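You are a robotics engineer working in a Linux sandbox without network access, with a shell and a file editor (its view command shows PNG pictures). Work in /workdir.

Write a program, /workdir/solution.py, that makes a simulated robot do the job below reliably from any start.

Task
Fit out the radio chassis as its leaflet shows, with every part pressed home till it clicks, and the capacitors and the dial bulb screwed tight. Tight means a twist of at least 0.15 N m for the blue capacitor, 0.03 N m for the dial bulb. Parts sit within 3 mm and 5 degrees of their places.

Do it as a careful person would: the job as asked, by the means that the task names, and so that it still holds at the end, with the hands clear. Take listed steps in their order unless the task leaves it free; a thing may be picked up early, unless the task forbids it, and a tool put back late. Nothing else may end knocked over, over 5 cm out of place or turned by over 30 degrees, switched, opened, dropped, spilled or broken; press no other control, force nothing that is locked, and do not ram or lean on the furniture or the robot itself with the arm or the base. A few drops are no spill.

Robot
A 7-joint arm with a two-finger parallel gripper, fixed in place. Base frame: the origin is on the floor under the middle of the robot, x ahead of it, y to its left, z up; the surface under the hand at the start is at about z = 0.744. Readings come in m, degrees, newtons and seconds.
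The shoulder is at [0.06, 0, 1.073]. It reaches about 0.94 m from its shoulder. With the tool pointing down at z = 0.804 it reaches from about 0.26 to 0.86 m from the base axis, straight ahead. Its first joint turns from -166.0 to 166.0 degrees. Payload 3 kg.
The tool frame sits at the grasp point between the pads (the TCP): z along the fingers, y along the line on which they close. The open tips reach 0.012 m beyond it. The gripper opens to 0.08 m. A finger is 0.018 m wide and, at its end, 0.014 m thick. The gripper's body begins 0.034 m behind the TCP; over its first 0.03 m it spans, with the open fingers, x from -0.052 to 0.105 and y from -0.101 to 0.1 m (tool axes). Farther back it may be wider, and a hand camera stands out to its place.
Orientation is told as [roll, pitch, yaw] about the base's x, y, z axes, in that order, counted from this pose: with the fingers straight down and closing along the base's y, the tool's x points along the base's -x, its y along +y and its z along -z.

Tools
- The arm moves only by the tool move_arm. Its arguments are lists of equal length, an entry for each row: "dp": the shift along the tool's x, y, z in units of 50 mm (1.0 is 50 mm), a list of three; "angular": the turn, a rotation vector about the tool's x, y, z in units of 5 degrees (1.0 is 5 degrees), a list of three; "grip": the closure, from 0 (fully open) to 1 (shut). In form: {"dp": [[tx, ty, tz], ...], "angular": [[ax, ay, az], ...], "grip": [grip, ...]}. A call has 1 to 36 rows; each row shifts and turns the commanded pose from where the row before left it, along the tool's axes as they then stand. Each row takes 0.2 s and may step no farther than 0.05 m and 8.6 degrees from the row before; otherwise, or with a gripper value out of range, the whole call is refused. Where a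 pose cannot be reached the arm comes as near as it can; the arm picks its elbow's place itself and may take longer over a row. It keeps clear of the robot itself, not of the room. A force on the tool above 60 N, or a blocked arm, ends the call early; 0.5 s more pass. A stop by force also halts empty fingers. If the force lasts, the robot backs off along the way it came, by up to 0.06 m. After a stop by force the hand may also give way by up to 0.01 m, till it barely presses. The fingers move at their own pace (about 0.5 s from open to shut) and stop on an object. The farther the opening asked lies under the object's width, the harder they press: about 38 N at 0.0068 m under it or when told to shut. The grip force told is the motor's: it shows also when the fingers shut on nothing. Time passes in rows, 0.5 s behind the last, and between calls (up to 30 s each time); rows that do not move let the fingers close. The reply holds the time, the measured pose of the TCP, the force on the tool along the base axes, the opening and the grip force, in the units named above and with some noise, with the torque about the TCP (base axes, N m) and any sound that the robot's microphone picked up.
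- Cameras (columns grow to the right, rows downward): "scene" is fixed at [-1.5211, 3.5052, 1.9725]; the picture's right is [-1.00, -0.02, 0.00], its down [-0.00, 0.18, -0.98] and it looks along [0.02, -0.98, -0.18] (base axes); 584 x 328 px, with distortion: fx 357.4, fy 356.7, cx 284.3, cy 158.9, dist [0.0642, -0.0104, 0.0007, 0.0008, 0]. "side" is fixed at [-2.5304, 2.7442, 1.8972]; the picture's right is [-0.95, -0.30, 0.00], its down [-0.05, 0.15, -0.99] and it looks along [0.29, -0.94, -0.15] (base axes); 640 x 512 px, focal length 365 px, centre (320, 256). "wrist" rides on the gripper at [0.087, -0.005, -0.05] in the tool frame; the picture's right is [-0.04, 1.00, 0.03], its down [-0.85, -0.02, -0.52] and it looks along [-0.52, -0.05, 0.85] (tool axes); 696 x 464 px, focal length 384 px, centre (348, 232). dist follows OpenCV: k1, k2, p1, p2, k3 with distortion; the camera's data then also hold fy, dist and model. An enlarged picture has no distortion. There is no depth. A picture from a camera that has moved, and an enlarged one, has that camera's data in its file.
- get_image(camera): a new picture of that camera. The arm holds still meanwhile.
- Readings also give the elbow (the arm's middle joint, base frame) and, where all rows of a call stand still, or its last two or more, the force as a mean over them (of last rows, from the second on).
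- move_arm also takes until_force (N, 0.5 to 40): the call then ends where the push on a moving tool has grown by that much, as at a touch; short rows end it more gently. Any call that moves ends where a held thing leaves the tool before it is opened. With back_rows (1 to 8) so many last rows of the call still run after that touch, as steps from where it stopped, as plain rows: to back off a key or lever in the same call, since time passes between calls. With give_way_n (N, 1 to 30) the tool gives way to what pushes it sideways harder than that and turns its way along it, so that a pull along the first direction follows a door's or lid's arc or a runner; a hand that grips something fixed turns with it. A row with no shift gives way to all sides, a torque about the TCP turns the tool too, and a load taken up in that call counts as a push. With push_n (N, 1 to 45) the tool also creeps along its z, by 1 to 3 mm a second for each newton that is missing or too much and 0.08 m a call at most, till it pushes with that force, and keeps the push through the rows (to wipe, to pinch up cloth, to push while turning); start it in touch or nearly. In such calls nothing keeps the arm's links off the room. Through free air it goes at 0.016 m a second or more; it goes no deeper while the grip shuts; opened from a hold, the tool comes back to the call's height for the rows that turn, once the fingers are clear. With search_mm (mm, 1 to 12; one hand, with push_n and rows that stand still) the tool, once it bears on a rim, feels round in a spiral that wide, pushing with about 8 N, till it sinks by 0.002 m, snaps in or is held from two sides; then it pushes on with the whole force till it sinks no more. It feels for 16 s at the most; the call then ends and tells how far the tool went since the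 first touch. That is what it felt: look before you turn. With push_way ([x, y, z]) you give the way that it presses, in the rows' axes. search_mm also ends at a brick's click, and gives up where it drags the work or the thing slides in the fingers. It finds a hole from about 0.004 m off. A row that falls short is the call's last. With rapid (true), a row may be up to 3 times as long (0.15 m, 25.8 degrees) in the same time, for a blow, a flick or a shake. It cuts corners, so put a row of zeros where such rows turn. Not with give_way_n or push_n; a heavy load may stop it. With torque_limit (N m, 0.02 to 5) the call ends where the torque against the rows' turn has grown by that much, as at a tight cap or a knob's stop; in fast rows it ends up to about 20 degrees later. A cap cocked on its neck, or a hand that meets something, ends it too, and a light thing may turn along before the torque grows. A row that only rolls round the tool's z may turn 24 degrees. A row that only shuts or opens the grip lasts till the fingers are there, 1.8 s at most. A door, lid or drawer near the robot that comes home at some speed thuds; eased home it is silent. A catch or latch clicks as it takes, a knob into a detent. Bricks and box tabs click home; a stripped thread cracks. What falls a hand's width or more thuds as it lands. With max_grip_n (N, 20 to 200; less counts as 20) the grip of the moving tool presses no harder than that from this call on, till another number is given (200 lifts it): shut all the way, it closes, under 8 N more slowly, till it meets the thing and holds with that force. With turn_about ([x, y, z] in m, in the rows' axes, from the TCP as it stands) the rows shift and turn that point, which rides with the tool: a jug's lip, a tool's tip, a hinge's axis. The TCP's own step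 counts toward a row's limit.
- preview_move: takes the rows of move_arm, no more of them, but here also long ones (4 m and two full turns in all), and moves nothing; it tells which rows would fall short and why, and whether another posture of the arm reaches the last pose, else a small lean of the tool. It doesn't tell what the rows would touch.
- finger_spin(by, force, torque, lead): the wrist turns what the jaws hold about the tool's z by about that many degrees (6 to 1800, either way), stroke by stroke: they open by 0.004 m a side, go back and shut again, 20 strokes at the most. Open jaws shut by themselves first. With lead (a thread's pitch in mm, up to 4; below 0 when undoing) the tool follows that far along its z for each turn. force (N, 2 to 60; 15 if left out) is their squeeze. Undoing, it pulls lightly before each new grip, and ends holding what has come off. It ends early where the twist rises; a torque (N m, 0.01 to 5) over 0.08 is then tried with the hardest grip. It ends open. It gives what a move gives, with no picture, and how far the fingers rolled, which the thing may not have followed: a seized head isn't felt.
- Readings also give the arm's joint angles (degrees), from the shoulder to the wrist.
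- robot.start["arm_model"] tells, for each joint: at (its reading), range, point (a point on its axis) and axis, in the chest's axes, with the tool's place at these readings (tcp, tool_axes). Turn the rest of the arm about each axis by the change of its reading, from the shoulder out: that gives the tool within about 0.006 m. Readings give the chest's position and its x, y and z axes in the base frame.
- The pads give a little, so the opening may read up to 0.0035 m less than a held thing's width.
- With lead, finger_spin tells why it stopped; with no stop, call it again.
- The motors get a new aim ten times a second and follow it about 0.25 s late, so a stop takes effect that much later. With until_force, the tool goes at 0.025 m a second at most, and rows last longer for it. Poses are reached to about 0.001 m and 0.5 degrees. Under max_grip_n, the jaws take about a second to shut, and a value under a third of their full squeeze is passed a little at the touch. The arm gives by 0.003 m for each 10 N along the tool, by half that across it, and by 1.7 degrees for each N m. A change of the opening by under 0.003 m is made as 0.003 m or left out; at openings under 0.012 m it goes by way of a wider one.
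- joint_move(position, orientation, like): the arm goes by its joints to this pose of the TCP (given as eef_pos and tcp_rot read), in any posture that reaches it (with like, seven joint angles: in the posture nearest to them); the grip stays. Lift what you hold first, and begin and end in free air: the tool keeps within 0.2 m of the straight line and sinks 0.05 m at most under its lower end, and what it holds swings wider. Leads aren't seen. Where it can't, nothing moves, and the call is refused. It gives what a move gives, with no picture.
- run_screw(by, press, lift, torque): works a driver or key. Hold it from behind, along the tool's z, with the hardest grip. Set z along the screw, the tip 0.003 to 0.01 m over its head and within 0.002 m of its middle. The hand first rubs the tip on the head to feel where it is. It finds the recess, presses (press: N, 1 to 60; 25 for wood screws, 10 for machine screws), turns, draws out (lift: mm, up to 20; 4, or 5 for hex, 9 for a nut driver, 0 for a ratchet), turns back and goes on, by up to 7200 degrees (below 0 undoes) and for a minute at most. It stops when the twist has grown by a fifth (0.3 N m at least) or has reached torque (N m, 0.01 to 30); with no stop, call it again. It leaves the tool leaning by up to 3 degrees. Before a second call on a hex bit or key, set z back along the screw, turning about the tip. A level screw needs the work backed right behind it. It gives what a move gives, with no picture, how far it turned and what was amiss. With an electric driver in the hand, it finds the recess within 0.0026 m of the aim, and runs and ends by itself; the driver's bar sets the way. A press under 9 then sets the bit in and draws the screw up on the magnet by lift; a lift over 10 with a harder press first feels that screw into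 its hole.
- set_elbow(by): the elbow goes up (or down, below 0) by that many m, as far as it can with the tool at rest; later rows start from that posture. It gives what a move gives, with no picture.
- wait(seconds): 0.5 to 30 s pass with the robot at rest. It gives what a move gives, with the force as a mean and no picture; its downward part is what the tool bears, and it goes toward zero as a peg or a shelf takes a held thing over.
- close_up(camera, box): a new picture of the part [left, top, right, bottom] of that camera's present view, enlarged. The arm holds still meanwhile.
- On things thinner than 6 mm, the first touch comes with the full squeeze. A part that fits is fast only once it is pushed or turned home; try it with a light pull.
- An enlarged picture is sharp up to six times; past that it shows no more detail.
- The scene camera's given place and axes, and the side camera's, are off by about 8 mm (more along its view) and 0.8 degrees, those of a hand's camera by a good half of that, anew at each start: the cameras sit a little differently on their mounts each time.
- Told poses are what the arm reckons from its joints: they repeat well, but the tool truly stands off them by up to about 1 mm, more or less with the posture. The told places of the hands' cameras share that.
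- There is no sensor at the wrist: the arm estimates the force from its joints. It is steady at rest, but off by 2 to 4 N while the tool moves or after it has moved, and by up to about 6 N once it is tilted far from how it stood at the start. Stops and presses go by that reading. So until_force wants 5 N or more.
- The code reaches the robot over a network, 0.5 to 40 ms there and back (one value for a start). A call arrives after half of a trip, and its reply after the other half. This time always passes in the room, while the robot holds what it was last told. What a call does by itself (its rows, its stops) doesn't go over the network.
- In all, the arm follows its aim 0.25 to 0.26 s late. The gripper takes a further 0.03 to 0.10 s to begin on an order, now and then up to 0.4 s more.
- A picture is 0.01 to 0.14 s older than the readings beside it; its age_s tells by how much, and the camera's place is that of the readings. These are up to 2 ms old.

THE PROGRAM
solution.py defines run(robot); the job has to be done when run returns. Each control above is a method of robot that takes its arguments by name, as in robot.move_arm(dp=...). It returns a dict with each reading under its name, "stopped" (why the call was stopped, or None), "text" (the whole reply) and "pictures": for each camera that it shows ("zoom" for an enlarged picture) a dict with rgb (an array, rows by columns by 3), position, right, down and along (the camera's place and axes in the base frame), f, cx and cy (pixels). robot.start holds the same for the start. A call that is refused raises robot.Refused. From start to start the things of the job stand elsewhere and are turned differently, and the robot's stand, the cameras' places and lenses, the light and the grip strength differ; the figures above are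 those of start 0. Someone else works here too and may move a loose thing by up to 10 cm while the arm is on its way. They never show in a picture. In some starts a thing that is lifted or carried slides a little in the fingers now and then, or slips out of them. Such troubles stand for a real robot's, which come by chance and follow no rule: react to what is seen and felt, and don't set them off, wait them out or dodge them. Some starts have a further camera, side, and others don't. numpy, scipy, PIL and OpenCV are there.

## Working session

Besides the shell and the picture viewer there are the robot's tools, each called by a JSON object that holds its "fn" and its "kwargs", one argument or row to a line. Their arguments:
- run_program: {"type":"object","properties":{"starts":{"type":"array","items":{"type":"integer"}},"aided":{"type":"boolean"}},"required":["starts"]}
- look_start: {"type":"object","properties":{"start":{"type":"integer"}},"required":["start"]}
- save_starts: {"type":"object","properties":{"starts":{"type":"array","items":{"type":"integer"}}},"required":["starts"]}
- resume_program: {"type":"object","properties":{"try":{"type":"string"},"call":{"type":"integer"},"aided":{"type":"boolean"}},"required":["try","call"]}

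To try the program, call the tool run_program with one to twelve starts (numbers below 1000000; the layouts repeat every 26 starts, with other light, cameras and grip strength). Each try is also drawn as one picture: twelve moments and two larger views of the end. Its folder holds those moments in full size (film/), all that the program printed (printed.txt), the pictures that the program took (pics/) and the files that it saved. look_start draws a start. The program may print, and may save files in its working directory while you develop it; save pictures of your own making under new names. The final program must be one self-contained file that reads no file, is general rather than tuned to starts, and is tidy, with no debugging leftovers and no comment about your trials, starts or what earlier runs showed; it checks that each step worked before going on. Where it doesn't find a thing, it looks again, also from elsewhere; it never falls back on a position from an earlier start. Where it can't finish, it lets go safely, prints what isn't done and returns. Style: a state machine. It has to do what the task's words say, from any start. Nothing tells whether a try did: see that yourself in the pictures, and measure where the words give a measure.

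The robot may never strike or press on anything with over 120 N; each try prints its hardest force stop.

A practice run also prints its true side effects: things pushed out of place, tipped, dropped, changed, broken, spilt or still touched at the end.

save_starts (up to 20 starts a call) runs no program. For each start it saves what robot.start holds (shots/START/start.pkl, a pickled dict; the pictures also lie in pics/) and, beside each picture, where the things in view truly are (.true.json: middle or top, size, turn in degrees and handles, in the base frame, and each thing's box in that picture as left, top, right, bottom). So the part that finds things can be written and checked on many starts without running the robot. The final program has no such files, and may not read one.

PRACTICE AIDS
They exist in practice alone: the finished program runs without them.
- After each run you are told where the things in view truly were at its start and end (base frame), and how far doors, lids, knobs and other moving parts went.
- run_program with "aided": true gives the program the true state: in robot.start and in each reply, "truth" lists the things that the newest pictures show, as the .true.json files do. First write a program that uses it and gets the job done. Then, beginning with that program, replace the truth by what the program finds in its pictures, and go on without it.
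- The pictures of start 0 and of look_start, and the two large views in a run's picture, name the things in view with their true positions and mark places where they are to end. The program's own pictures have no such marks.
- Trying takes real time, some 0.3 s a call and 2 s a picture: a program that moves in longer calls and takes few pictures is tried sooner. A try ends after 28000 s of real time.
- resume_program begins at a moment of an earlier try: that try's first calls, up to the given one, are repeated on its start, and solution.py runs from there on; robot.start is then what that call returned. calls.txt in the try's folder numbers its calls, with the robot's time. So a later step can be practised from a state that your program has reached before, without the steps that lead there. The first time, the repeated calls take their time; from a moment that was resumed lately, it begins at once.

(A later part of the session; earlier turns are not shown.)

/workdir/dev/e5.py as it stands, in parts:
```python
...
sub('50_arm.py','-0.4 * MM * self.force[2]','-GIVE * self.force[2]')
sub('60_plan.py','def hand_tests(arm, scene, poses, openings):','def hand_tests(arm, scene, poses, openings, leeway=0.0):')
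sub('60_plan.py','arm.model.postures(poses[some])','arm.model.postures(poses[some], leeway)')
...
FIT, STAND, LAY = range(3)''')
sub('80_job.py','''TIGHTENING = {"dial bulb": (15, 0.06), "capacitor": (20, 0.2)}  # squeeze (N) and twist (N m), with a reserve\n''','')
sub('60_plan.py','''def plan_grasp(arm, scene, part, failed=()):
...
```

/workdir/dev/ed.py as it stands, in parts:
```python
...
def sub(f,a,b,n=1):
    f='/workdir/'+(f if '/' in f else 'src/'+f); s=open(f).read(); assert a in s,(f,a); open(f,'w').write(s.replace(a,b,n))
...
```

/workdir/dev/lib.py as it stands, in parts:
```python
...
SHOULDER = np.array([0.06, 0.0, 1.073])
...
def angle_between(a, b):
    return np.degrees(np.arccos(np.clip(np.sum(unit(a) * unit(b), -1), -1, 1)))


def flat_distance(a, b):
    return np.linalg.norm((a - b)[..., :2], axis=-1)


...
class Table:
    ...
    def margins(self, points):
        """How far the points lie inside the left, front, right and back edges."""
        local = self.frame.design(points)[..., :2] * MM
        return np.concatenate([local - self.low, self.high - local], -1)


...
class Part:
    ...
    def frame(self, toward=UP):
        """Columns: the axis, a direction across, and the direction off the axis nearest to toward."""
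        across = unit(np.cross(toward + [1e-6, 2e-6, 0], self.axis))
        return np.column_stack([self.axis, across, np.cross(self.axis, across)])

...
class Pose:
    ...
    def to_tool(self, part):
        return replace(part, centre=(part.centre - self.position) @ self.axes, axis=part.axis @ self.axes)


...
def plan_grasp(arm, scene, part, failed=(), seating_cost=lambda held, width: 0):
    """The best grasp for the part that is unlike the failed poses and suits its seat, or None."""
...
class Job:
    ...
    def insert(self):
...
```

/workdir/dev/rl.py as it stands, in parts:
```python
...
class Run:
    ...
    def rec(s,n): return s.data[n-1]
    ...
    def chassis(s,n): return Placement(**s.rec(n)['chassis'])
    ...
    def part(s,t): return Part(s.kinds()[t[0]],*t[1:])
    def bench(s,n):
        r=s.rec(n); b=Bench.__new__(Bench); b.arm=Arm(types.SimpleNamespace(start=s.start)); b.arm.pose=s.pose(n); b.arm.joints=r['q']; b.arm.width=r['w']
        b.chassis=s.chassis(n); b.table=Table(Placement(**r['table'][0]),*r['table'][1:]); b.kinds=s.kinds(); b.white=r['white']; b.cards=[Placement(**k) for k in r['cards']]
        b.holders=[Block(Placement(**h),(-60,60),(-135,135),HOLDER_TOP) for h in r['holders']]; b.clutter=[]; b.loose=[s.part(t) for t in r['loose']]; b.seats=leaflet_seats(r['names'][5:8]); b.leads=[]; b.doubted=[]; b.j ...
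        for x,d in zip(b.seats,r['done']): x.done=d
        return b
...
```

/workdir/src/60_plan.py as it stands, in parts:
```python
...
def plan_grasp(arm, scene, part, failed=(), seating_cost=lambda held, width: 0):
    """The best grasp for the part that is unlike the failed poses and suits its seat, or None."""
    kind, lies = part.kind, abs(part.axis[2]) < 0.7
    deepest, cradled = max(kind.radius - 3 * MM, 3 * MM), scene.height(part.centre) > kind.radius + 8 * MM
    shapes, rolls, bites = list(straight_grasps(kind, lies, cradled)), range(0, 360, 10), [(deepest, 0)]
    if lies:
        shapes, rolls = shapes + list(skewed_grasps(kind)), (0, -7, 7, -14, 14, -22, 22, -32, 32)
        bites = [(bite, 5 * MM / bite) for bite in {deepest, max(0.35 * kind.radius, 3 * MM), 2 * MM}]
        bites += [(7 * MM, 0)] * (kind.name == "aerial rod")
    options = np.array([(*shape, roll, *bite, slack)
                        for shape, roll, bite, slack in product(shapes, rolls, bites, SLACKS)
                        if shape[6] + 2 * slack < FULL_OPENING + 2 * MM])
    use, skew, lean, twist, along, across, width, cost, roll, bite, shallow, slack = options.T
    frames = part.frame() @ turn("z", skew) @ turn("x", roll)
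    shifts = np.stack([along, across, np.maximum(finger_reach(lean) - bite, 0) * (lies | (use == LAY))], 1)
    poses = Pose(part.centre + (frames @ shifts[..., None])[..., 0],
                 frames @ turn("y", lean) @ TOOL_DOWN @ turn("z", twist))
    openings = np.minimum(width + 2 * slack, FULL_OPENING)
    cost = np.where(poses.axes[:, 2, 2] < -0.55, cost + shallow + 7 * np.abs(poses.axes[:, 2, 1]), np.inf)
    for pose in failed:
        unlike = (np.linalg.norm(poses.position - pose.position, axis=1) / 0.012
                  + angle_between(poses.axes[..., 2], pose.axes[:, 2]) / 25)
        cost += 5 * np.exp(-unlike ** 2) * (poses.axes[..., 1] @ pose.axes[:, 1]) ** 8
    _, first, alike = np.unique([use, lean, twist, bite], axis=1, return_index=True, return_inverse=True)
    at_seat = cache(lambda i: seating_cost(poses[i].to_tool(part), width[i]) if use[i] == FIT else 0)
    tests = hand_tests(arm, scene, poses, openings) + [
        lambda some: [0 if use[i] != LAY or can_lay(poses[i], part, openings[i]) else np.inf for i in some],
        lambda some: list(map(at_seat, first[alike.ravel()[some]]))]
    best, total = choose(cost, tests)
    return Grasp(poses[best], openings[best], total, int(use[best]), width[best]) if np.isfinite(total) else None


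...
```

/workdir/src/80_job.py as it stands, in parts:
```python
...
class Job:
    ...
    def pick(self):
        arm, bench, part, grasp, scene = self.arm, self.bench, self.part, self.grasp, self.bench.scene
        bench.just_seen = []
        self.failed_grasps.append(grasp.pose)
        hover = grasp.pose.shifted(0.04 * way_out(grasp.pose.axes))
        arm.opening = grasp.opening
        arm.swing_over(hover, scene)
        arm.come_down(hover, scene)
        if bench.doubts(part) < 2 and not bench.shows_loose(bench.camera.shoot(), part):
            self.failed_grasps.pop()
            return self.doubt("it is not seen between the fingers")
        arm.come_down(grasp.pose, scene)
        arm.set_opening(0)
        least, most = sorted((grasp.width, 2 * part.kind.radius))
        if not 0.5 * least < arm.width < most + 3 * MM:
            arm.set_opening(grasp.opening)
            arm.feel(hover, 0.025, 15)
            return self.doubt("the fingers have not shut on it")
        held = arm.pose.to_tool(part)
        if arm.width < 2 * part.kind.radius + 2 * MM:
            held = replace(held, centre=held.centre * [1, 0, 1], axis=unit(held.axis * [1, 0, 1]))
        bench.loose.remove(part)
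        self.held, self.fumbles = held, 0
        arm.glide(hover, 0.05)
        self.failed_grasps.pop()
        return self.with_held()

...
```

```bash
cd /workdir && sed -n 75,150p src/30_parts.py; sed -n 1,60p src/25_room.py; cat dev/rl.py | head -50; cat dev/ed.py dev/build.sh
```

```text
        return np.repeat(np.arange(len(counts)), counts), np.concatenate(angles)

    def radius_at(self, heights):
        return np.interp(heights, *self.profile.T, left=0, right=0)


@dataclass(eq=False)
class Part:
    """A part at a pose; its axis points from the foot to the top."""
    kind: Kind
    centre: np.ndarray
    axis: np.ndarray
    score: float = 0.0

    def at(self, heights):
        return self.centre + np.multiply.outer(heights, self.axis)

    @property
    def extent(self):
        return np.abs(self.axis) * self.kind.length / 2 + self.kind.radius * np.sqrt(1.0001 - self.axis ** 2)

    def distance(self, points):
        offsets = points - self.centre
        heights = offsets @ self.axis
        radii = np.sqrt(np.maximum((offsets ** 2).sum(-1) - heights ** 2, 0))
        return ndimage.map_coordinates(self.kind.distances, np.array([heights + 0.15, radii]) / Kind.CELL,
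                                       order=0, mode="nearest")

    def skin(self):
        return self.centre + self.kind.skin @ self.frame().T

    def frame(self, toward=UP):
        """Columns: the axis, a direction across, and the direction off the axis nearest to toward."""
        across = unit(np.cross(toward + [1e-6, 2e-6, 0], self.axis))
        return np.column_stack([self.axis, across, np.cross(self.axis, across)])

    def outline(self, eye):
        """Points and tangents of the edges that show from the eye."""
        kind, frame = self.kind, self.frame(eye - self.centre)
        local_eye = (eye - self.centre) @ frame

        def facing_limit(face, place):
            normal = kind.normals[face]
            return ((normal * place).sum(1) - normal[:, 0] * local_eye[0]) / (normal[:, 1] * local_eye[2] + 1e-9)

        limit = facing_limit(kind.flank_face, kind.flank)
        grazed = np.abs(limit) < 1
        corner = kind.rim_corner
        lower, upper = (np.cos(kind.rim_angle) > facing_limit(f, kind.profile[corner]) for f in (corner - 1, corner))
        shows = (lower ^ upper) | (lower & (kind.colours[corner - 1] != kind.colours[corner]))
        points = [revolve(kind.profile[corner[shows]], kind.rim_angle[shows])]
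        tangents = [np.cross([1, 0, 0], points[0])]
        for angle in (np.arccos(limit[grazed]), -np.arccos(limit[grazed])):
            points.append(revolve(kind.flank[grazed], angle))
            tangents.append(revolve(kind.normals[kind.flank_face[grazed], ::-1] * [1, -1], angle))
        points, tangents = np.concatenate(points), unit(np.concatenate(tangents))
        ray = points + np.geomspace(0.002, 0.05, 8)[:, None, None] * unit(local_eye - points)
        free = (np.hypot(ray[..., 1], ray[..., 2]) > kind.radius_at(ray[..., 0]) - 0.2 * MM).all(0)
        return self.centre + points[free] @ frame.T, tangents[free] @ frame.T


def revolve(places, angles):
    """Points at (height, radius) places, turned about the first axis away from the third."""
    height, radius = np.moveaxis(places, -1, 0)
    return np.stack(np.broadcast_arrays(height, radius * np.sin(angles), radius * np.cos(angles)), -1)


def edges_near(view, part, reach, moves, hidden):
    """Edges across the part's outline in one view.

    For each visible outline point: offsets (m) and strengths of the edges, how far the point goes across the
    outline under each of the small moves (shift and turn), its weight on each of the outline's four sides,
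    and the size of a pixel there.
    """
    points, tangents = part.outline(view.eye)
    keep = view.sees(points) & ~hidden(points, view.eye)
# ---------------------------------------------------------------- the table and the leaflets

CARD_WIDTH, CARD_DEPTH, CARD_HEIGHT, CARD_SLOPE = 420, 193, 265, 60
PRINTED_VALVES = {"red valve": (1.3, 0.35), "gold valve": (0.45, 0.55), "grey valve": (0.0, 0.0)}


@dataclass
class Table:
    """The table's top: x runs along its front edge, y toward the back, counted from the robot."""
    frame: Placement
    low: np.ndarray
    high: np.ndarray

    def margins(self, points):
        """How far the points lie inside the left, front, right and back edges."""
        local = self.frame.design(points)[..., :2] * MM
        return np.concatenate([local - self.low, self.high - local], -1)


def typical_tone(views, points):
    return np.median(np.concatenate([v.tone(v.project(points))[v.sees(points)] for v in views]), 0)


def plate_tone(views, chassis):
    return typical_tone(views, chassis.world(list(product(range(-150, 151, 10), (-92, -32, 28), [PLATE_TOP]))))


class WoodMap:
    """How much each spot at the table's height has the colour of its wood (1) rather than a grey (0)."""
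    STEP = 0.005

    def __init__(self, views, chassis):
        grey = plate_tone(views, chassis)[1:]
        before = chassis.origin + 0.19 * heading(azimuth(-chassis.origin) + np.arange(-60.0, 60))
        wood = typical_tone(views, before)[1:] - grey
        self.origin = UP * chassis.origin[2]
        self.grid = Grid(self.origin, np.eye(3), (-0.5, 1.5), (-1.5, 1.5), self.STEP)
        total = weights = 0
        for view in views:
            tone, valid = view.rectify(self.grid)
            weight = valid * view.steepness(self.grid) ** 3
            total = total + weight * np.clip((tone[..., 1:] - grey) @ wood / (wood @ wood), 0.1, 0.9)
            weights = weights + weight
        self.share = total / np.where(weights > 0, weights, np.nan)

    def turned(self, yaw, x_range, y_range):
        grid = Grid(self.origin, turn("z", yaw), x_range, y_range, self.STEP)
        return grid, ndimage.map_coordinates(self.share, self.grid.cell(grid.points()), order=1, cval=np.nan)


def rise(values, axis):
    """From -1 to 1: how clearly the values step up along the axis."""
    return np.nan_to_num(np.tanh((np.roll(values, -2, axis) - np.roll(values, 2, axis)) / 0.5))


def find_table(wood, bearing):
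    """The table from its straight edges; a side that does not show is taken to be far away."""
    def front_edge(yaw):
        share = wood.turned(yaw, (-1, 1), (0.1, 0.45))[1]
        return rise(share, 0)[2:-2].sum(1).max()
from util import *
import glob,json,types
class Run:
    def __init__(s,name):
        s.dir=glob.glob(f'/workdir/runs/{name}')[0] if not name.startswith('/') else name
        D=pickle.load(open(s.dir+'/log.pkl','rb')); s.data,s.start=D['data'],D['start']
        s.files=[f for f in sorted(glob.glob(s.dir+'/pics/*_wrist.png'),key=lambda f:int(os.path.basename(f).split('_')[0]))][1:]; s.K=None
    def rec(s,n): return s.data[n-1]
    def pose(s,n): return Pose(s.rec(n)['p'],s.rec(n)['R'])
    def view(s,n):
        f=s.files[n-1]; p=json.load(open(f[:-4]+'.json')); p['rgb']=cv2.imread(f)[...,::-1]
        return DV(p,s.pose(n),s.rec(n)['w'],s.data[-1]['err'])
    def chassis(s,n): return Placement(**s.rec(n)['chassis'])
    def kinds(s):
        s.K=s.K or {n:Kind(n,s.data[-1]['chassis']['scale']) for n in PROFILES}; return s.K
    def part(s,t): return Part(s.kinds()[t[0]],*t[1:])
    def bench(s,n):
        r=s.rec(n); b=Bench.__new__(Bench); b.arm=Arm(types.SimpleNamespace(start=s.start)); b.arm.pose=s.pose(n); b.arm.joints=r['q']; b.arm.width=r['w']
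        b.chassis=s.chassis(n); b.table=Table(Placement(**r['table'][0]),*r['table'][1:]); b.kinds=s.kinds(); b.white=r['white']; b.cards=[Placement(**k) for k in r['cards']]
        b.holders=[Block(Placement(**h),(-60,60),(-135,135),HOLDER_TOP) for h in r['holders']]; b.clutter=[]; b.loose=[s.part(t) for t in r['loose']]; b.seats=leaflet_seats(r['names'][5:8]); b.leads=[]; b.doubted=[]; b.just_seen=[]
        for x,d in zip(b.seats,r['done']): x.done=d
        return b
def show(v,parts=(),pts=(),label='',gain=1.2):
    im=bgr(v.rgb*gain)
    for p in parts:
        for u in v.project(p.outline(v.eye)[0]): cv2.circle(im,np.int32(np.clip(u.round(),-9,999)),1,(0,255,0),-1)
    for u in (v.project(np.array(pts)) if len(pts) else []): cv2.circle(im,np.int32(np.clip(u.round(),-99,999)),9,(0,0,255))
    cv2.putText(im,label,(4,18),0,0.6,(255,255,255),2); return im
if __name__=='__main__':
    ims=[]
    for a in sys.argv[1:]:
        if not a.isdigit(): R=Run(a); continue
        n=int(a); r=R.rec(n); P=[R.part(t) for t in r['loose']]+([R.pose(n).to_world(R.part(r['held']))] if r['held'] else [])
        v=R.view(n); ims.append(show(v,[p for p in P if (p.centre-v.eye)@v.axes[:,2]>0.03],R.chassis(n).world(MARKS[:,:3]) if r['chassis'] else [],f"{n} {r['state']}"))
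    tile(ims,min(len(ims),3 if len(ims)!=4 else 2))
import re
def sub(f,a,b,n=1):
    f='/workdir/'+(f if '/' in f else 'src/'+f); s=open(f).read(); assert a in s,(f,a); open(f,'w').write(s.replace(a,b,n))
def put(f,code):
    """replace the def/class with the same name and indent"""
    f='/workdir/'+(f if '/' in f else 'src/'+f); s=open(f).read(); code=code.strip('\n')+'\n'
    m=re.match(r'( *)(def|class) (\w+)',code); ind=m.group(1)
    r=re.search(rf'^{ind}{m.group(2)} {m.group(3)}\b.*\n(?:(?:\n*{ind} +\S.*\n))*',s,re.M); assert r,(f,m.group(3))
    open(f,'w').write(s[:r.start()]+code+s[r.end():])
#!/bin/bash
# usage: build.sh [extra files]; writes dev/lib.py and solution.py
cd /workdir; python3 - "$@" <<'P'
import glob,sys
s='\n\n\n'.join(open(f).read().strip('\n') for f in sorted(glob.glob('src/*.py')))+'\n'
open('dev/lib.py','w').write(s)
if sys.argv[1:]!=['-']: open('solution.py','w').write(s+''.join('\n\n'+open(f).read() for f in sys.argv[1:]))
P
```

```bash
cd /workdir/dev && export OMP_NUM_THREADS=1 && cat > t57.py <<'E'
from rl import *
for d in sorted(glob.glob('/workdir/runs/04[012]*')):
    R=Run(d); b=R.bench(len(R.data)); T=b.table
    m=[T.margins(r['p'])[1] for r in R.data if r['state']=='set_down']
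    rr=[flat_distance(r['p'],SHOULDER) for r in R.data if r['state']=='set_down']
    print(d[14:],'edge from shoulder %.2f'%(-T.margins(SHOULDER)[1]),'chassis %.2f'%T.margins(b.chassis.origin)[1],'margins',np.percentile(m,[0,25,50,75,100]).round(2),'r',np.percentile(rr,[0,50,100]).round(2))
E
python3 t57.py; python3 - <<'E'
import sys; sys.path.insert(0,'/workdir/dev')
from rl import *
R=Run('042_start142'); b=R.bench(len(R.data)); print(b.table.margins(np.array([0.536,0.093,0.8])), b.table.frame.yaw)
for n in (270,271): print(R.rec(n)['part'],R.rec(n)['R'])
E
ls ../runs/042_start142/pics | sort -n | tail -1; sed -n 1222,1227p ../runs/042_start142/calls.txt | cut -c1-200
```

```text
040_start109 edge from shoulder 0.16 chassis 0.22 margins [0.15 0.15 0.18 0.19 0.19] r [0.48 0.57 0.59]
040_start114 edge from shoulder 0.17 chassis 0.38 margins [0.14 0.15 0.18 0.18 0.19] r [0.44 0.54 0.55]
040_start117 edge from shoulder 0.21 chassis 0.31 margins [0.14 0.15 0.16 0.18 0.19] r [0.46 0.47 0.57]
040_start120 edge from shoulder 0.23 chassis 0.37 margins [0.14 0.15 0.18 0.18 0.19] r [0.42 0.47 0.57]
040_start121 edge from shoulder 0.16 chassis 0.37 margins [0.12 0.14 0.17 0.18 0.19] r [0.5  0.53 0.6 ]
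040_start122 edge from shoulder 0.20 chassis 0.22 margins [0.15 0.16 0.16 0.16 0.46] r [0.45 0.45 0.7 ]
041_start130 edge from shoulder 0.19 chassis 0.37 margins [0.15 0.15 0.17 0.18 0.19] r [0.45 0.56 0.63]
041_start131 edge from shoulder 0.19 chassis 0.40 margins [0.16 0.18 0.21 0.21 0.21] r [0.42 0.48 0.56]
041_start132 edge from shoulder 0.27 chassis 0.34 margins [0.15 0.17 0.18 0.18 0.19] r [0.43 0.48 0.63]
041_start136 edge from shoulder 0.19 chassis 0.37 margins [0.17 0.18 0.18 0.18 0.19] r [0.43 0.48 0.49]
041_start137 edge from shoulder 0.22 chassis 0.38 margins [0.15 0.16 0.16 0.16 0.16] r [0.61 0.61 0.61]
041_start138 edge from shoulder 0.16 chassis 0.34 margins [0.15 0.17 0.17 0.18 0.24] r [0.45 0.46 0.47]
041_start143 edge from shoulder 0.21 chassis 0.30 margins [0.14 0.15 0.18 0.18 0.19] r [0.46 0.47 0.53]
041_start145 edge from shoulder 0.16 chassis 0.37 margins [0.14 0.18 0.18 0.18 0.19] r [0.43 0.46 0.48]
042_start133 edge from shoulder 0.26 chassis 0.36 margins [0.15 0.16 0.18 0.18 0.19] r [0.46 0.47 0.52]
042_start134 edge from shoulder 0.18 chassis 0.42 margins [0.14 0.14 0.15 0.16 0.19] r [0.46 0.49 0.57]
042_start135 edge from shoulder 0.16 chassis 0.22 margins [0.15 0.15 0.18 0.19 0.19] r [0.48 0.57 0.59]
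042_start139 edge from shoulder 0.20 chassis 0.34 margins [0.17 0.17 0.18 0.18 0.19] r [0.52 0.52 0.63]
042_start141 edge from shoulder 0.19 chassis 0.37 margins [0.15 0.15 0.16 0.17 0.19] r [0.44 0.46 0.5 ]
042_start142 edge from shoulder 0.17 chassis 0.37 margins [0.14 0.14 0.15 0.18 0.19] r [0.43 0.48 0.49]
042_start149 edge from shoulder 0.21 chassis 0.36 margins [0.16 0.18 0.18 0.18 0.19] r [0.46 0.5  0.62]
042_start163 edge from shoulder 0.21 chassis 0.38 margins [0.15 0.15 0.16 0.18 0.18] r [0.43 0.61 0.61]
[1.147 0.189 0.848 0.611] -120.61080247061047
('coil', array([0.5268, 0.095 , 0.748 ]), array([ 0.9659, -0.2588,  0.    ]), 1.0) [[-0.7011 -0.7126  0.0256]
 [-0.6842  0.6621 -0.3059]
 [ 0.2011 -0.232  -0.9517]]
('coil', array([0.5277, 0.096 , 0.7482]), array([ 0.9662, -0.2577, -0.0068]), np.float64(0.6236743981886119)) [[-0.6782  0.2588 -0.6878]
 [ 0.1817  0.9659  0.1843]
 [ 0.712   0.     -0.7022]]
1678_wrist.png
1222 1966.7 s move_arm
1223 1967.6 s move_arm
1224 1970.2 s move_arm
1225 1971.1 s move_arm
1226 1973.2 s move_arm
1227 1975.8 s move_arm
```

```bash
cd /workdir && cp -r src /workdir/data/src_042 && python3 - <<'E'
import sys; sys.path.insert(0,'dev')
from ed import *
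sub('60_plan.py','''    """The best grasp for the part that is unlike the failed poses and suits its seat, or None."""''','''    """The best grasp for the part that suits its seat and is unlike the failed ones (parts and poses), or None."""''')
sub('60_plan.py','''    cost = np.where(poses.axes[:, 2, 2] < -0.55, cost + shallow + 7 * np.abs(poses.axes[:, 2, 1]), np.inf)
    for pose in failed:
        unlike = (np.linalg.norm(poses.position - pose.position, axis=1) / 0.012
                  + angle_between(poses.axes[..., 2], pose.axes[:, 2]) / 25)
        cost += 5 * np.exp(-unlike ** 2) * (poses.axes[..., 1] @ pose.axes[:, 1]) ** 8
''','''    shallow[width < 1.5 * kind.radius] *= 3  # a neck does not rest on the table, so it can duck under the pads
    cost = np.where(poses.axes[:, 2, 2] < -0.55, cost + shallow + 7 * np.abs(poses.axes[:, 2, 1]), np.inf)
    for before, pose in failed:
        if before.kind is kind and flat_distance(before.centre, part.centre) < 0.1:
            since = part.frame() @ before.frame().T if lies else np.eye(3)
            unlike = (np.linalg.norm(poses.position - part.centre - since @ (pose.position - before.centre), axis=1)
                      / 0.012 + angle_between(poses.axes[..., 2], since @ pose.axes[:, 2]) / 25)
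            cost += 5 * np.exp(-unlike ** 2) * (poses.axes[..., 1] @ since @ pose.axes[:, 1]) ** 8
''')
sub('80_job.py','self.failed_grasps.append(grasp.pose)','self.failed_grasps.append((part, grasp.pose))')
E
cat src/42_search.py; sed -n 150,236p src/30_parts.py
```

```text
# ---------------------------------------------------------------- finding loose things

HOLDER_HALF, HOLDER_TOP, HOLE_FLOOR, CRADLE_AXIS = (60, 135), 16, 8, 29.3
CLIPPED = ("fuse", "aerial rod")
FAINT, FAIR, CLEAR = 0.14, 0.2, 0.35  # scores of a part in the views


class Layers:
    """Several views laid over each other on planes above the table; what lies in a plane comes out sharp."""
    STEP, RISE = 2 * MM, 5 * MM

    def __init__(self, views, origin, yaw, x_range, y_range):
        self.views, self.grid = views, Grid(origin, turn("z", yaw), x_range, y_range, self.STEP)

    def patches(self, height):
        """For each view: the cells that it shows well, their tones, and where and how steeply it sees them."""
        for view in self.views:
            above = view.eye[2] - self.grid.corner[2]
            cells, grid = self.grid.window(view.eye + view.axes[:, 2] * above / 2, max(0.75 * above, 0.22))
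            if min(grid.shape) > 8:
                yield cells, *view.rectify(grid, height), view.steepness(grid)

    def edges(self, height):
        total, weights = np.zeros(self.grid.shape, np.complex64), np.full(self.grid.shape, 0.02, np.float32)
        for cells, tone, valid, steepness in self.patches(height):
            total[cells] += steepness ** 5 * edge_field(tone, valid, 0.06, 0.6)
            weights[cells] += steepness ** 5 * valid
        return total / weights

    def agreement(self, height):
        """How well the fine detail of the views agrees."""
        total = np.zeros(self.grid.shape + (3,), np.float32)
        squares, weights, weight_squares = np.zeros((3,) + self.grid.shape, np.float32)
        for cells, tone, valid, steepness in self.patches(height):
            detail = cv2.GaussianBlur(tone, (0, 0), 0.6) - cv2.GaussianBlur(tone, (7, 7), 1.6)
            energy = cv2.transform(detail * detail, np.ones((1, 3)))
            weight = cv2.erode(valid.astype(np.uint8), np.ones((7, 7))) * steepness ** 3
            gain = weight / np.sqrt(cv2.blur(energy, (5, 5)) + 0.02 ** 2)
            total[cells] += detail * cv2.merge([gain] * 3)
            squares[cells] += energy * gain ** 2
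            weights[cells] += weight
            weight_squares[cells] += weight ** 2
        shared = cv2.transform(total * total, np.ones((1, 3))) - squares
        return cv2.GaussianBlur(shared / (weights ** 2 - weight_squares + 0.3), (0, 0), 1.5)


def find_holders(layers, scale):
    size = MM * scale
    outline = box_outline(*np.array(HOLDER_HALF) * size / layers.STEP, 1)
    score, angle = match_outline(layers.edges(HOLDER_TOP * size), *outline, range(180), 0.7)
    yaw, (x, y) = azimuth(layers.grid.axes[:, 0]), HOLDER_HALF
    return [Block(Placement(layers.grid.point(*cell), yaw + angle[cell], scale), (-x, x), (-y, y), HOLDER_TOP)
            for cell in peaks(score, 0.27, 45, 2)]


class Clutter:
    """Whatever else rises from the table, as one solid."""
    LEVELS = np.arange(0, 0.046, 0.004)

    def __init__(self, layers, scene):
        self.grid, points = layers.grid, layers.grid.points()
        best = np.argmax([layers.agreement(level) + (0.08 if level == 0 else -level) for level in self.LEVELS], 0)
        heights = self.LEVELS[cv2.medianBlur(best.astype(np.uint8), 5)]
        known = scene.to_solids(points + 0.01 * UP, 0.02) < 0.012
        raised = (heights > 0.006) & ~known & (scene.table.margins(points).min(-1) > 0.04)
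        disc = cv2.getStructuringElement(cv2.MORPH_ELLIPSE, (7, 7))
        patches = ndimage.label(ndimage.binary_opening(ndimage.binary_fill_holes(raised), disc))[0]
        raised = ndimage.binary_erosion((patches > 0) & (np.bincount(patches.ravel())[patches] > 90))
        raised[0, 0] = True
        aside, nearest = ndimage.distance_transform_edt(~raised, return_indices=True)
        self.aside = self.grid.step * np.float32(aside - ndimage.distance_transform_edt(raised))
        self.tops = np.float32(ndimage.maximum_filter(heights * raised, 5)[tuple(nearest)] + 2 * MM)
        low, high = points.min((0, 1)), points.max((0, 1)) + UP * self.tops.max()
        self.centre, self.extent = (high + low) / 2, (high - low) / 2

    def distance(self, points):
        cells = tuple(np.clip(np.round(c).astype(int), 0, n - 1)
                      for c, n in zip(self.grid.cell(points), self.grid.shape))
        return corner_distance(self.aside[cells], points[:, 2] - self.grid.corner[2] - self.tops[cells])


def resting_ways(kind):
    """For each way to rest: the top that bears the part, the heights of its middle and of its clearest outline,
    and that outline's radius if the part stands."""
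    ways = [(top, floor * kind.mm + kind.radius, floor * kind.mm + kind.radius, None)
            for top, floor in ((0, 0), (HOLDER_TOP, HOLDER_TOP), (PLATE_TOP, PLATE_TOP + 4))]
    if kind.name in CLIPPED:
        return ways + [(HOLDER_TOP, CRADLE_AXIS * kind.mm, CRADLE_AXIS * kind.mm, None)]
    shoulder, radius = kind.profile[kind.profile[:, 1] > 0.95 * kind.radius][-1]
    for top, floor in ((0, 0), (HOLDER_TOP, HOLE_FLOOR), (HOLDER_TOP, HOLDER_TOP)):
        middle = floor * kind.mm + kind.length / 2
        ways.append((top, middle, middle + shoulder, radius))
    return ways


def propose_parts(layers, kinds, scene):
    """Parts at all poses at which their outline from above shows in the layers."""
    points = layers.grid.points()
    tops = np.select([scene.table.margins(points).min(-1) < -0.01]
                     + [scene.to_solids(points + UP * height * MM, MM) < 0 for height in (70, 30, 8, 0.1)],
                     [-1, -1, PLATE_TOP, HOLDER_TOP, -1])
    ways = [(round(level / layers.RISE), kind, top, middle, radius)
            for kind in kinds for top, middle, level, radius in resting_ways(kind)]
    for level in {way[0] for way in ways}:
        edges = layers.edges(level * layers.RISE)
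        for _, kind, top, middle, radius in (way for way in ways if way[0] == level):
            if radius:
                corners, angles = radius * np.exp(2j * np.pi * np.arange(24) / 24), [0]
            else:
                half = kind.profile[1:-1] @ [1, 1j]
                corners, angles = np.append(half, half[::-1].conj()), range(0, 360, 8)
            score, angle = match_outline(edges, *polygon_outline(corners / layers.STEP, 0.7), angles, 0.6)
            for cell in peaks(score * (tops == top), 0.25, 3, 30):
                axis = UP if radius else layers.grid.axes @ heading(angle[cell])
                for end in (1, -1):
                    yield Part(kind, points[cell] + middle * UP, end * axis, score[cell])


def best_views(views, part, count):
    """The steepest views that show the whole part."""
    order = np.argsort(-unit(np.reshape([v.eye for v in views], (-1, 3)) - part.centre)[:, 2])
    points = part.at(np.array([-0.5, 0, 0.5]) * part.kind.length)
    return list(islice((views[i] for i in order if views[i].sees(points).all()), count))


def verify(views, part, white, scene, reaches=(0.005, 0.002)):
    """The part fitted to the views, with a score for both its outline and its colours; a lone view counts less."""
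    views = best_views(views, part, 5)
    if not views:
        return replace(part, score=0.0)
    stands = abs(part.axis[2]) > 0.95
    spread = [0.004, 0.004, 0.0002, 0.01, 0.01, 0] if stands else [0.004, 0.004, 0.002, 0.05, 0.05, 0.15]
    fitted = fit_part(views, part, np.diag(spread), reaches, scene.hidden)
    trust = 1 if len(views) > 1 else 0.55
    return replace(fitted, score=trust * fitted.score * colour_match(views, fitted, white, scene.hidden))


def overlap(a, b):
    return (np.linalg.norm(a.centre - b.centre) < 0.1
            and min(a.distance(np.vstack([b.skin(), b.centre])).min(), b.distance(a.skin()).min()) < -3 * MM)


def twins(part, others):
    """Those of the others that are of the part's kind and about at its place."""
    return [other for other in others if other.kind is part.kind and overlap(part, other)]


def apart(a, b):
    """The greater of the distances between the two parts' ends."""
    ends = np.array([-0.5, 0.5]) * a.kind.length
    return np.linalg.norm(a.at(ends) - b.at(ends * np.sign(a.axis @ b.axis)), axis=1).max()


def can_rest(part):
    """Only a part with a flat top stands on its head."""
    return part.axis[2] > -0.7 or part.kind.radius_at(part.kind.length / 2 - MM) > 8 * MM


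def rate_parts(layers, kinds, counts, white, scene, expected=()):
    """Parts of the counted kinds that the layers' views may show; faintly will do where one was clearly known to be."""
    candidates = {name: [] for name in counts}
    for part in filter(can_rest, propose_parts(layers, [kinds[name] for name in candidates], scene)):
        part.score *= colour_match(best_views(layers.views, part, 3)[::2], part, white)
        candidates[part.kind.name].append(part)
    likely = [part for name, parts in candidates.items()
              for part in sorted(parts, key=lambda p: -p.score)[:6 + 6 * counts[name]] if part.score > 0.08]
    likely += filter(can_rest, (replace(part, axis=end * part.axis) for part in expected for end in (1, -1)))
    fitted = [verify(layers.views, part, white, scene) for part in likely if scene.to_solids(part.centre) > 2 * MM]
    known = [part for part in expected if part.score > CLEAR]
    return [part for part in fitted
            if part.score > (FAINT if any(apart(part, other) < 5 * MM for other in twins(part, known)) else FAIR)
            and not any(overlap(part, other) for other in scene.parts)]


def select_parts(rated, counts, likelihood):
    """The likeliest of the rated parts that leave each other room, at most so many of each kind."""
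    found = []
    for part in sorted(rated, key=likelihood, reverse=True):
        wanted = sum(other.kind is part.kind for other in found) < counts[part.kind.name]
        if wanted and not any(overlap(part, other) for other in found):
            found.append(part)
    return found
    keep = view.sees(points) & ~hidden(points, view.eye)
    points, tangents = points[keep], tangents[keep]
    pixels = view.project(points)
    size = ((points - view.eye) @ view.axes[:, 2] / view.f)[:, None]
    along = (view.project(points + 1e-5 * tangents) - pixels) * size / 1e-5
    across = unit(along)[:, ::-1] * [1, -1]
    shifted = points + 1e-5 * (moves[:, None, :3] + np.cross(moves[:, None, 3:], points - part.centre))
    slopes = ((view.project(shifted) - pixels) * across * size).sum(2).T / 1e-5

    offsets = np.linspace(-reach, reach, 25)
    span = np.maximum(0.9, reach / 12 / size)
    line = pixels[:, None] + offsets[:, None] * (across / size)[:, None]
    tone = np.array([[view.tone(line + (span * (a * across + 1.5 * b * unit(along)))[:, None])
                      for b in (-1, 0, 1)] for a in (-1, 1)])
    step = np.linalg.norm((tone[1] - tone[0]).mean(0), axis=2)
    skew = np.linalg.norm((tone[:, 2] - tone[:, 0]).mean(0), axis=2) / 1.5
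    before, here, after = step[:, :-2], step[:, 1:-1], step[:, 2:]
    contrast = np.maximum(here - skew[:, 1:-1], 0) * ((here > before) & (here >= after))
    fraction = np.clip((before - after) / np.minimum(2 * (before - 2 * here + after), -1e-9), -0.5, 0.5)
    strength = contrast ** 2 / (contrast ** 2 + 0.07 ** 2) * view.shows(line[:, 1:-1])
    height, aside, _ = ((points - part.centre) @ part.frame(view.eye - part.centre)).T
    side = np.where(np.abs(tangents @ part.axis) < 0.8, height > 0, 2 + (aside > 0))
    weights = np.eye(4)[side] * np.linalg.norm(along, axis=1, keepdims=True)
    return offsets[1:-1] + fraction * reach / 12, strength, slopes, weights, size[:, 0]


def nothing_hidden(points, eye):
    return np.zeros(len(points), bool)


def fit_part(views, part, moves, reaches, hidden=nothing_hidden):
    """The part, shifted and turned by about the given moves, so that its outline lies on the views' edges."""
    x, fitted = np.zeros(len(moves)), part
    for reach in reaches:
        offsets, strength, slopes, sides, size = map(
            np.concatenate, zip(*(edges_near(v, fitted, reach, moves, hidden) for v in views)))
        offsets += (slopes @ x)[:, None]
        weight, finest = sides.sum(1), np.hypot(0.7 * size, 0.25 * MM)
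        for width in np.geomspace(reach / 1.5, reach / 12, 12):
            blur = np.maximum(width, finest)
            match = strength * np.exp(-0.5 * ((offsets - (slopes @ x)[:, None]) / blur[:, None]) ** 2)
            total = (match ** 2).sum(1) + 1e-12
            weighted = slopes.T * (weight * total / (total + 0.2) / np.hypot(blur / 2, 2 * finest) ** 2)
            x = np.linalg.solve(weighted @ slopes + np.eye(len(x)), weighted @ ((match ** 2 * offsets).sum(1) / total))
        shift, twist = np.split(x @ moves, 2)
        overall = match.max(1) @ weight / (weight.sum() + 5)
        score = 1 / np.mean((sides.sum(0) + 4) / (match.max(1) @ sides + 4 * overall + 1e-9))
        fitted = Part(part.kind, part.centre + shift, spin(twist) @ part.axis, score)
    return fitted


def colour_match(views, part, white, hidden=nothing_hidden):
    """From 0 to 1: how well the views show the colours of the part's bands on its skin."""
    kind, points = part.kind, part.skin()
    normals = kind.skin_normals @ part.frame().T
    matches = areas = np.zeros(kind.skin_band.max() + 1)
    for view in views:
        to_eye = unit(view.eye - points)
        facing = (to_eye * normals).sum(1)
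        seen = np.flatnonzero(facing > 0.2)
        seen = seen[view.sees(points[seen]) & ~hidden(points[seen], view.eye)]
        tones = kind.skin_tones[seen]
        tones[(kind.skin_mirrors & (2 * facing * normals[:, 2] < to_eye[:, 2]))[seen]] = COLOURS["mirrored wood"]
        off = view.tone(view.project(points[seen])) - [view.lightness, *white[1:]] - tones[:, 0]
        off[:, 0] = 1.25 * (off[:, 0] - 0.6 * off[:, 0].sum() / (len(off) + 1))
        match = 1 / (1 + (((off / tones[:, 1]) ** 2).sum(1) / 7) ** 2)
        matches = matches + np.bincount(kind.skin_band[seen], (facing[seen] - 0.2) * match, len(areas))
        areas = areas + np.bincount(kind.skin_band[seen], facing[seen] - 0.2, len(areas))
    return float(np.exp(np.average(np.log(matches / (areas + 1e-9) + 0.03), weights=np.sqrt(areas) + 1e-9)))


def fit_held(view, tool, part, hidden):
    """The part as it now lies between the pads; it has slid or swung only if that explains the view clearly better."""
    view = copy(view)
    view.clear = np.full_like(view.clear, 255)
    moves = np.kron(np.eye(2), tool.axes.T)
    moves[4, :3] = np.cross(tool.axes[:, 1], part.centre - tool.position)
    aside, better = (0.003, 1.5) if angle_between(tool.axes[:, 2], -UP) > 30 else (0.0007, 1.17)
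    firm = moves * np.array([0.0004, 0.001, 0.0007, 0.012, 0.005, 0.003])[:, None]
    loose = moves * np.array([aside, 0.001, 0.004, 0.012, 0.04, 0.003])[:, None]
    stayed = fit_part([view], part, firm, (0.002, 0.001), hidden)
    starts = [replace(part, centre=part.centre - sunk * MM * UP + swung * moves[4, :3],
                      axis=spin(swung * moves[4, 3:]) @ part.axis)
              for sunk, swung in ((0, 0), (4, 0), (-4, 0), (8, 0), (12, 0), (0, 0.12), (0, -0.12))]
    slid = max((fit_part([view], start, loose, (0.004, 0.002, 0.001), hidden) for start in starts),
               key=lambda p: p.score)
    return slid if slid.score > max(better * stayed.score, 0.35) else stayed
```

```bash
cd /workdir && dev/build.sh dev/hook.py && awk 'length>120' dev/lib.py | head; cd dev && export OMP_NUM_THREADS=1 && cat > t58.py <<'E'
from rl import *
R=Run('042_start142'); failed=[]
for n in (102,109,112):
    b=R.bench(n); part=min(b.loose,key=lambda p:np.linalg.norm(p.centre-R.rec(n)['part'][1]))
    for k in range(2):
        g=plan_grasp(b.arm,b.scene,part,failed)
        if g: print(n,g.use,round(g.cost,1),(g.pose.to_tool(part).centre*1000).round(),g.pose.to_tool(part).axis.round(2),round(g.width*1000,1)); failed.append((part,g.pose))
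E
python3 t58.py
```

```text
102 2 11.1 [26. -0.  6.] [-0.98 -0.   -0.17] 22.4
102 2 14.2 [27.  0.  7.] [-1. -0. -0.] 22.4
109 2 14.5 [ 1.  0. 14.] [-0.94 -0.   -0.34] 32.1
109 2 17.4 [22.  0. 18.] [-0.94 -0.   -0.34] 22.4
112 2 19.6 [-18. -10.   4.] [-0.35 -0.86 -0.37] 62.3
112 2 21.0 [  2. -10.  18.] [ 0.35 -0.86  0.37] 62.3
```

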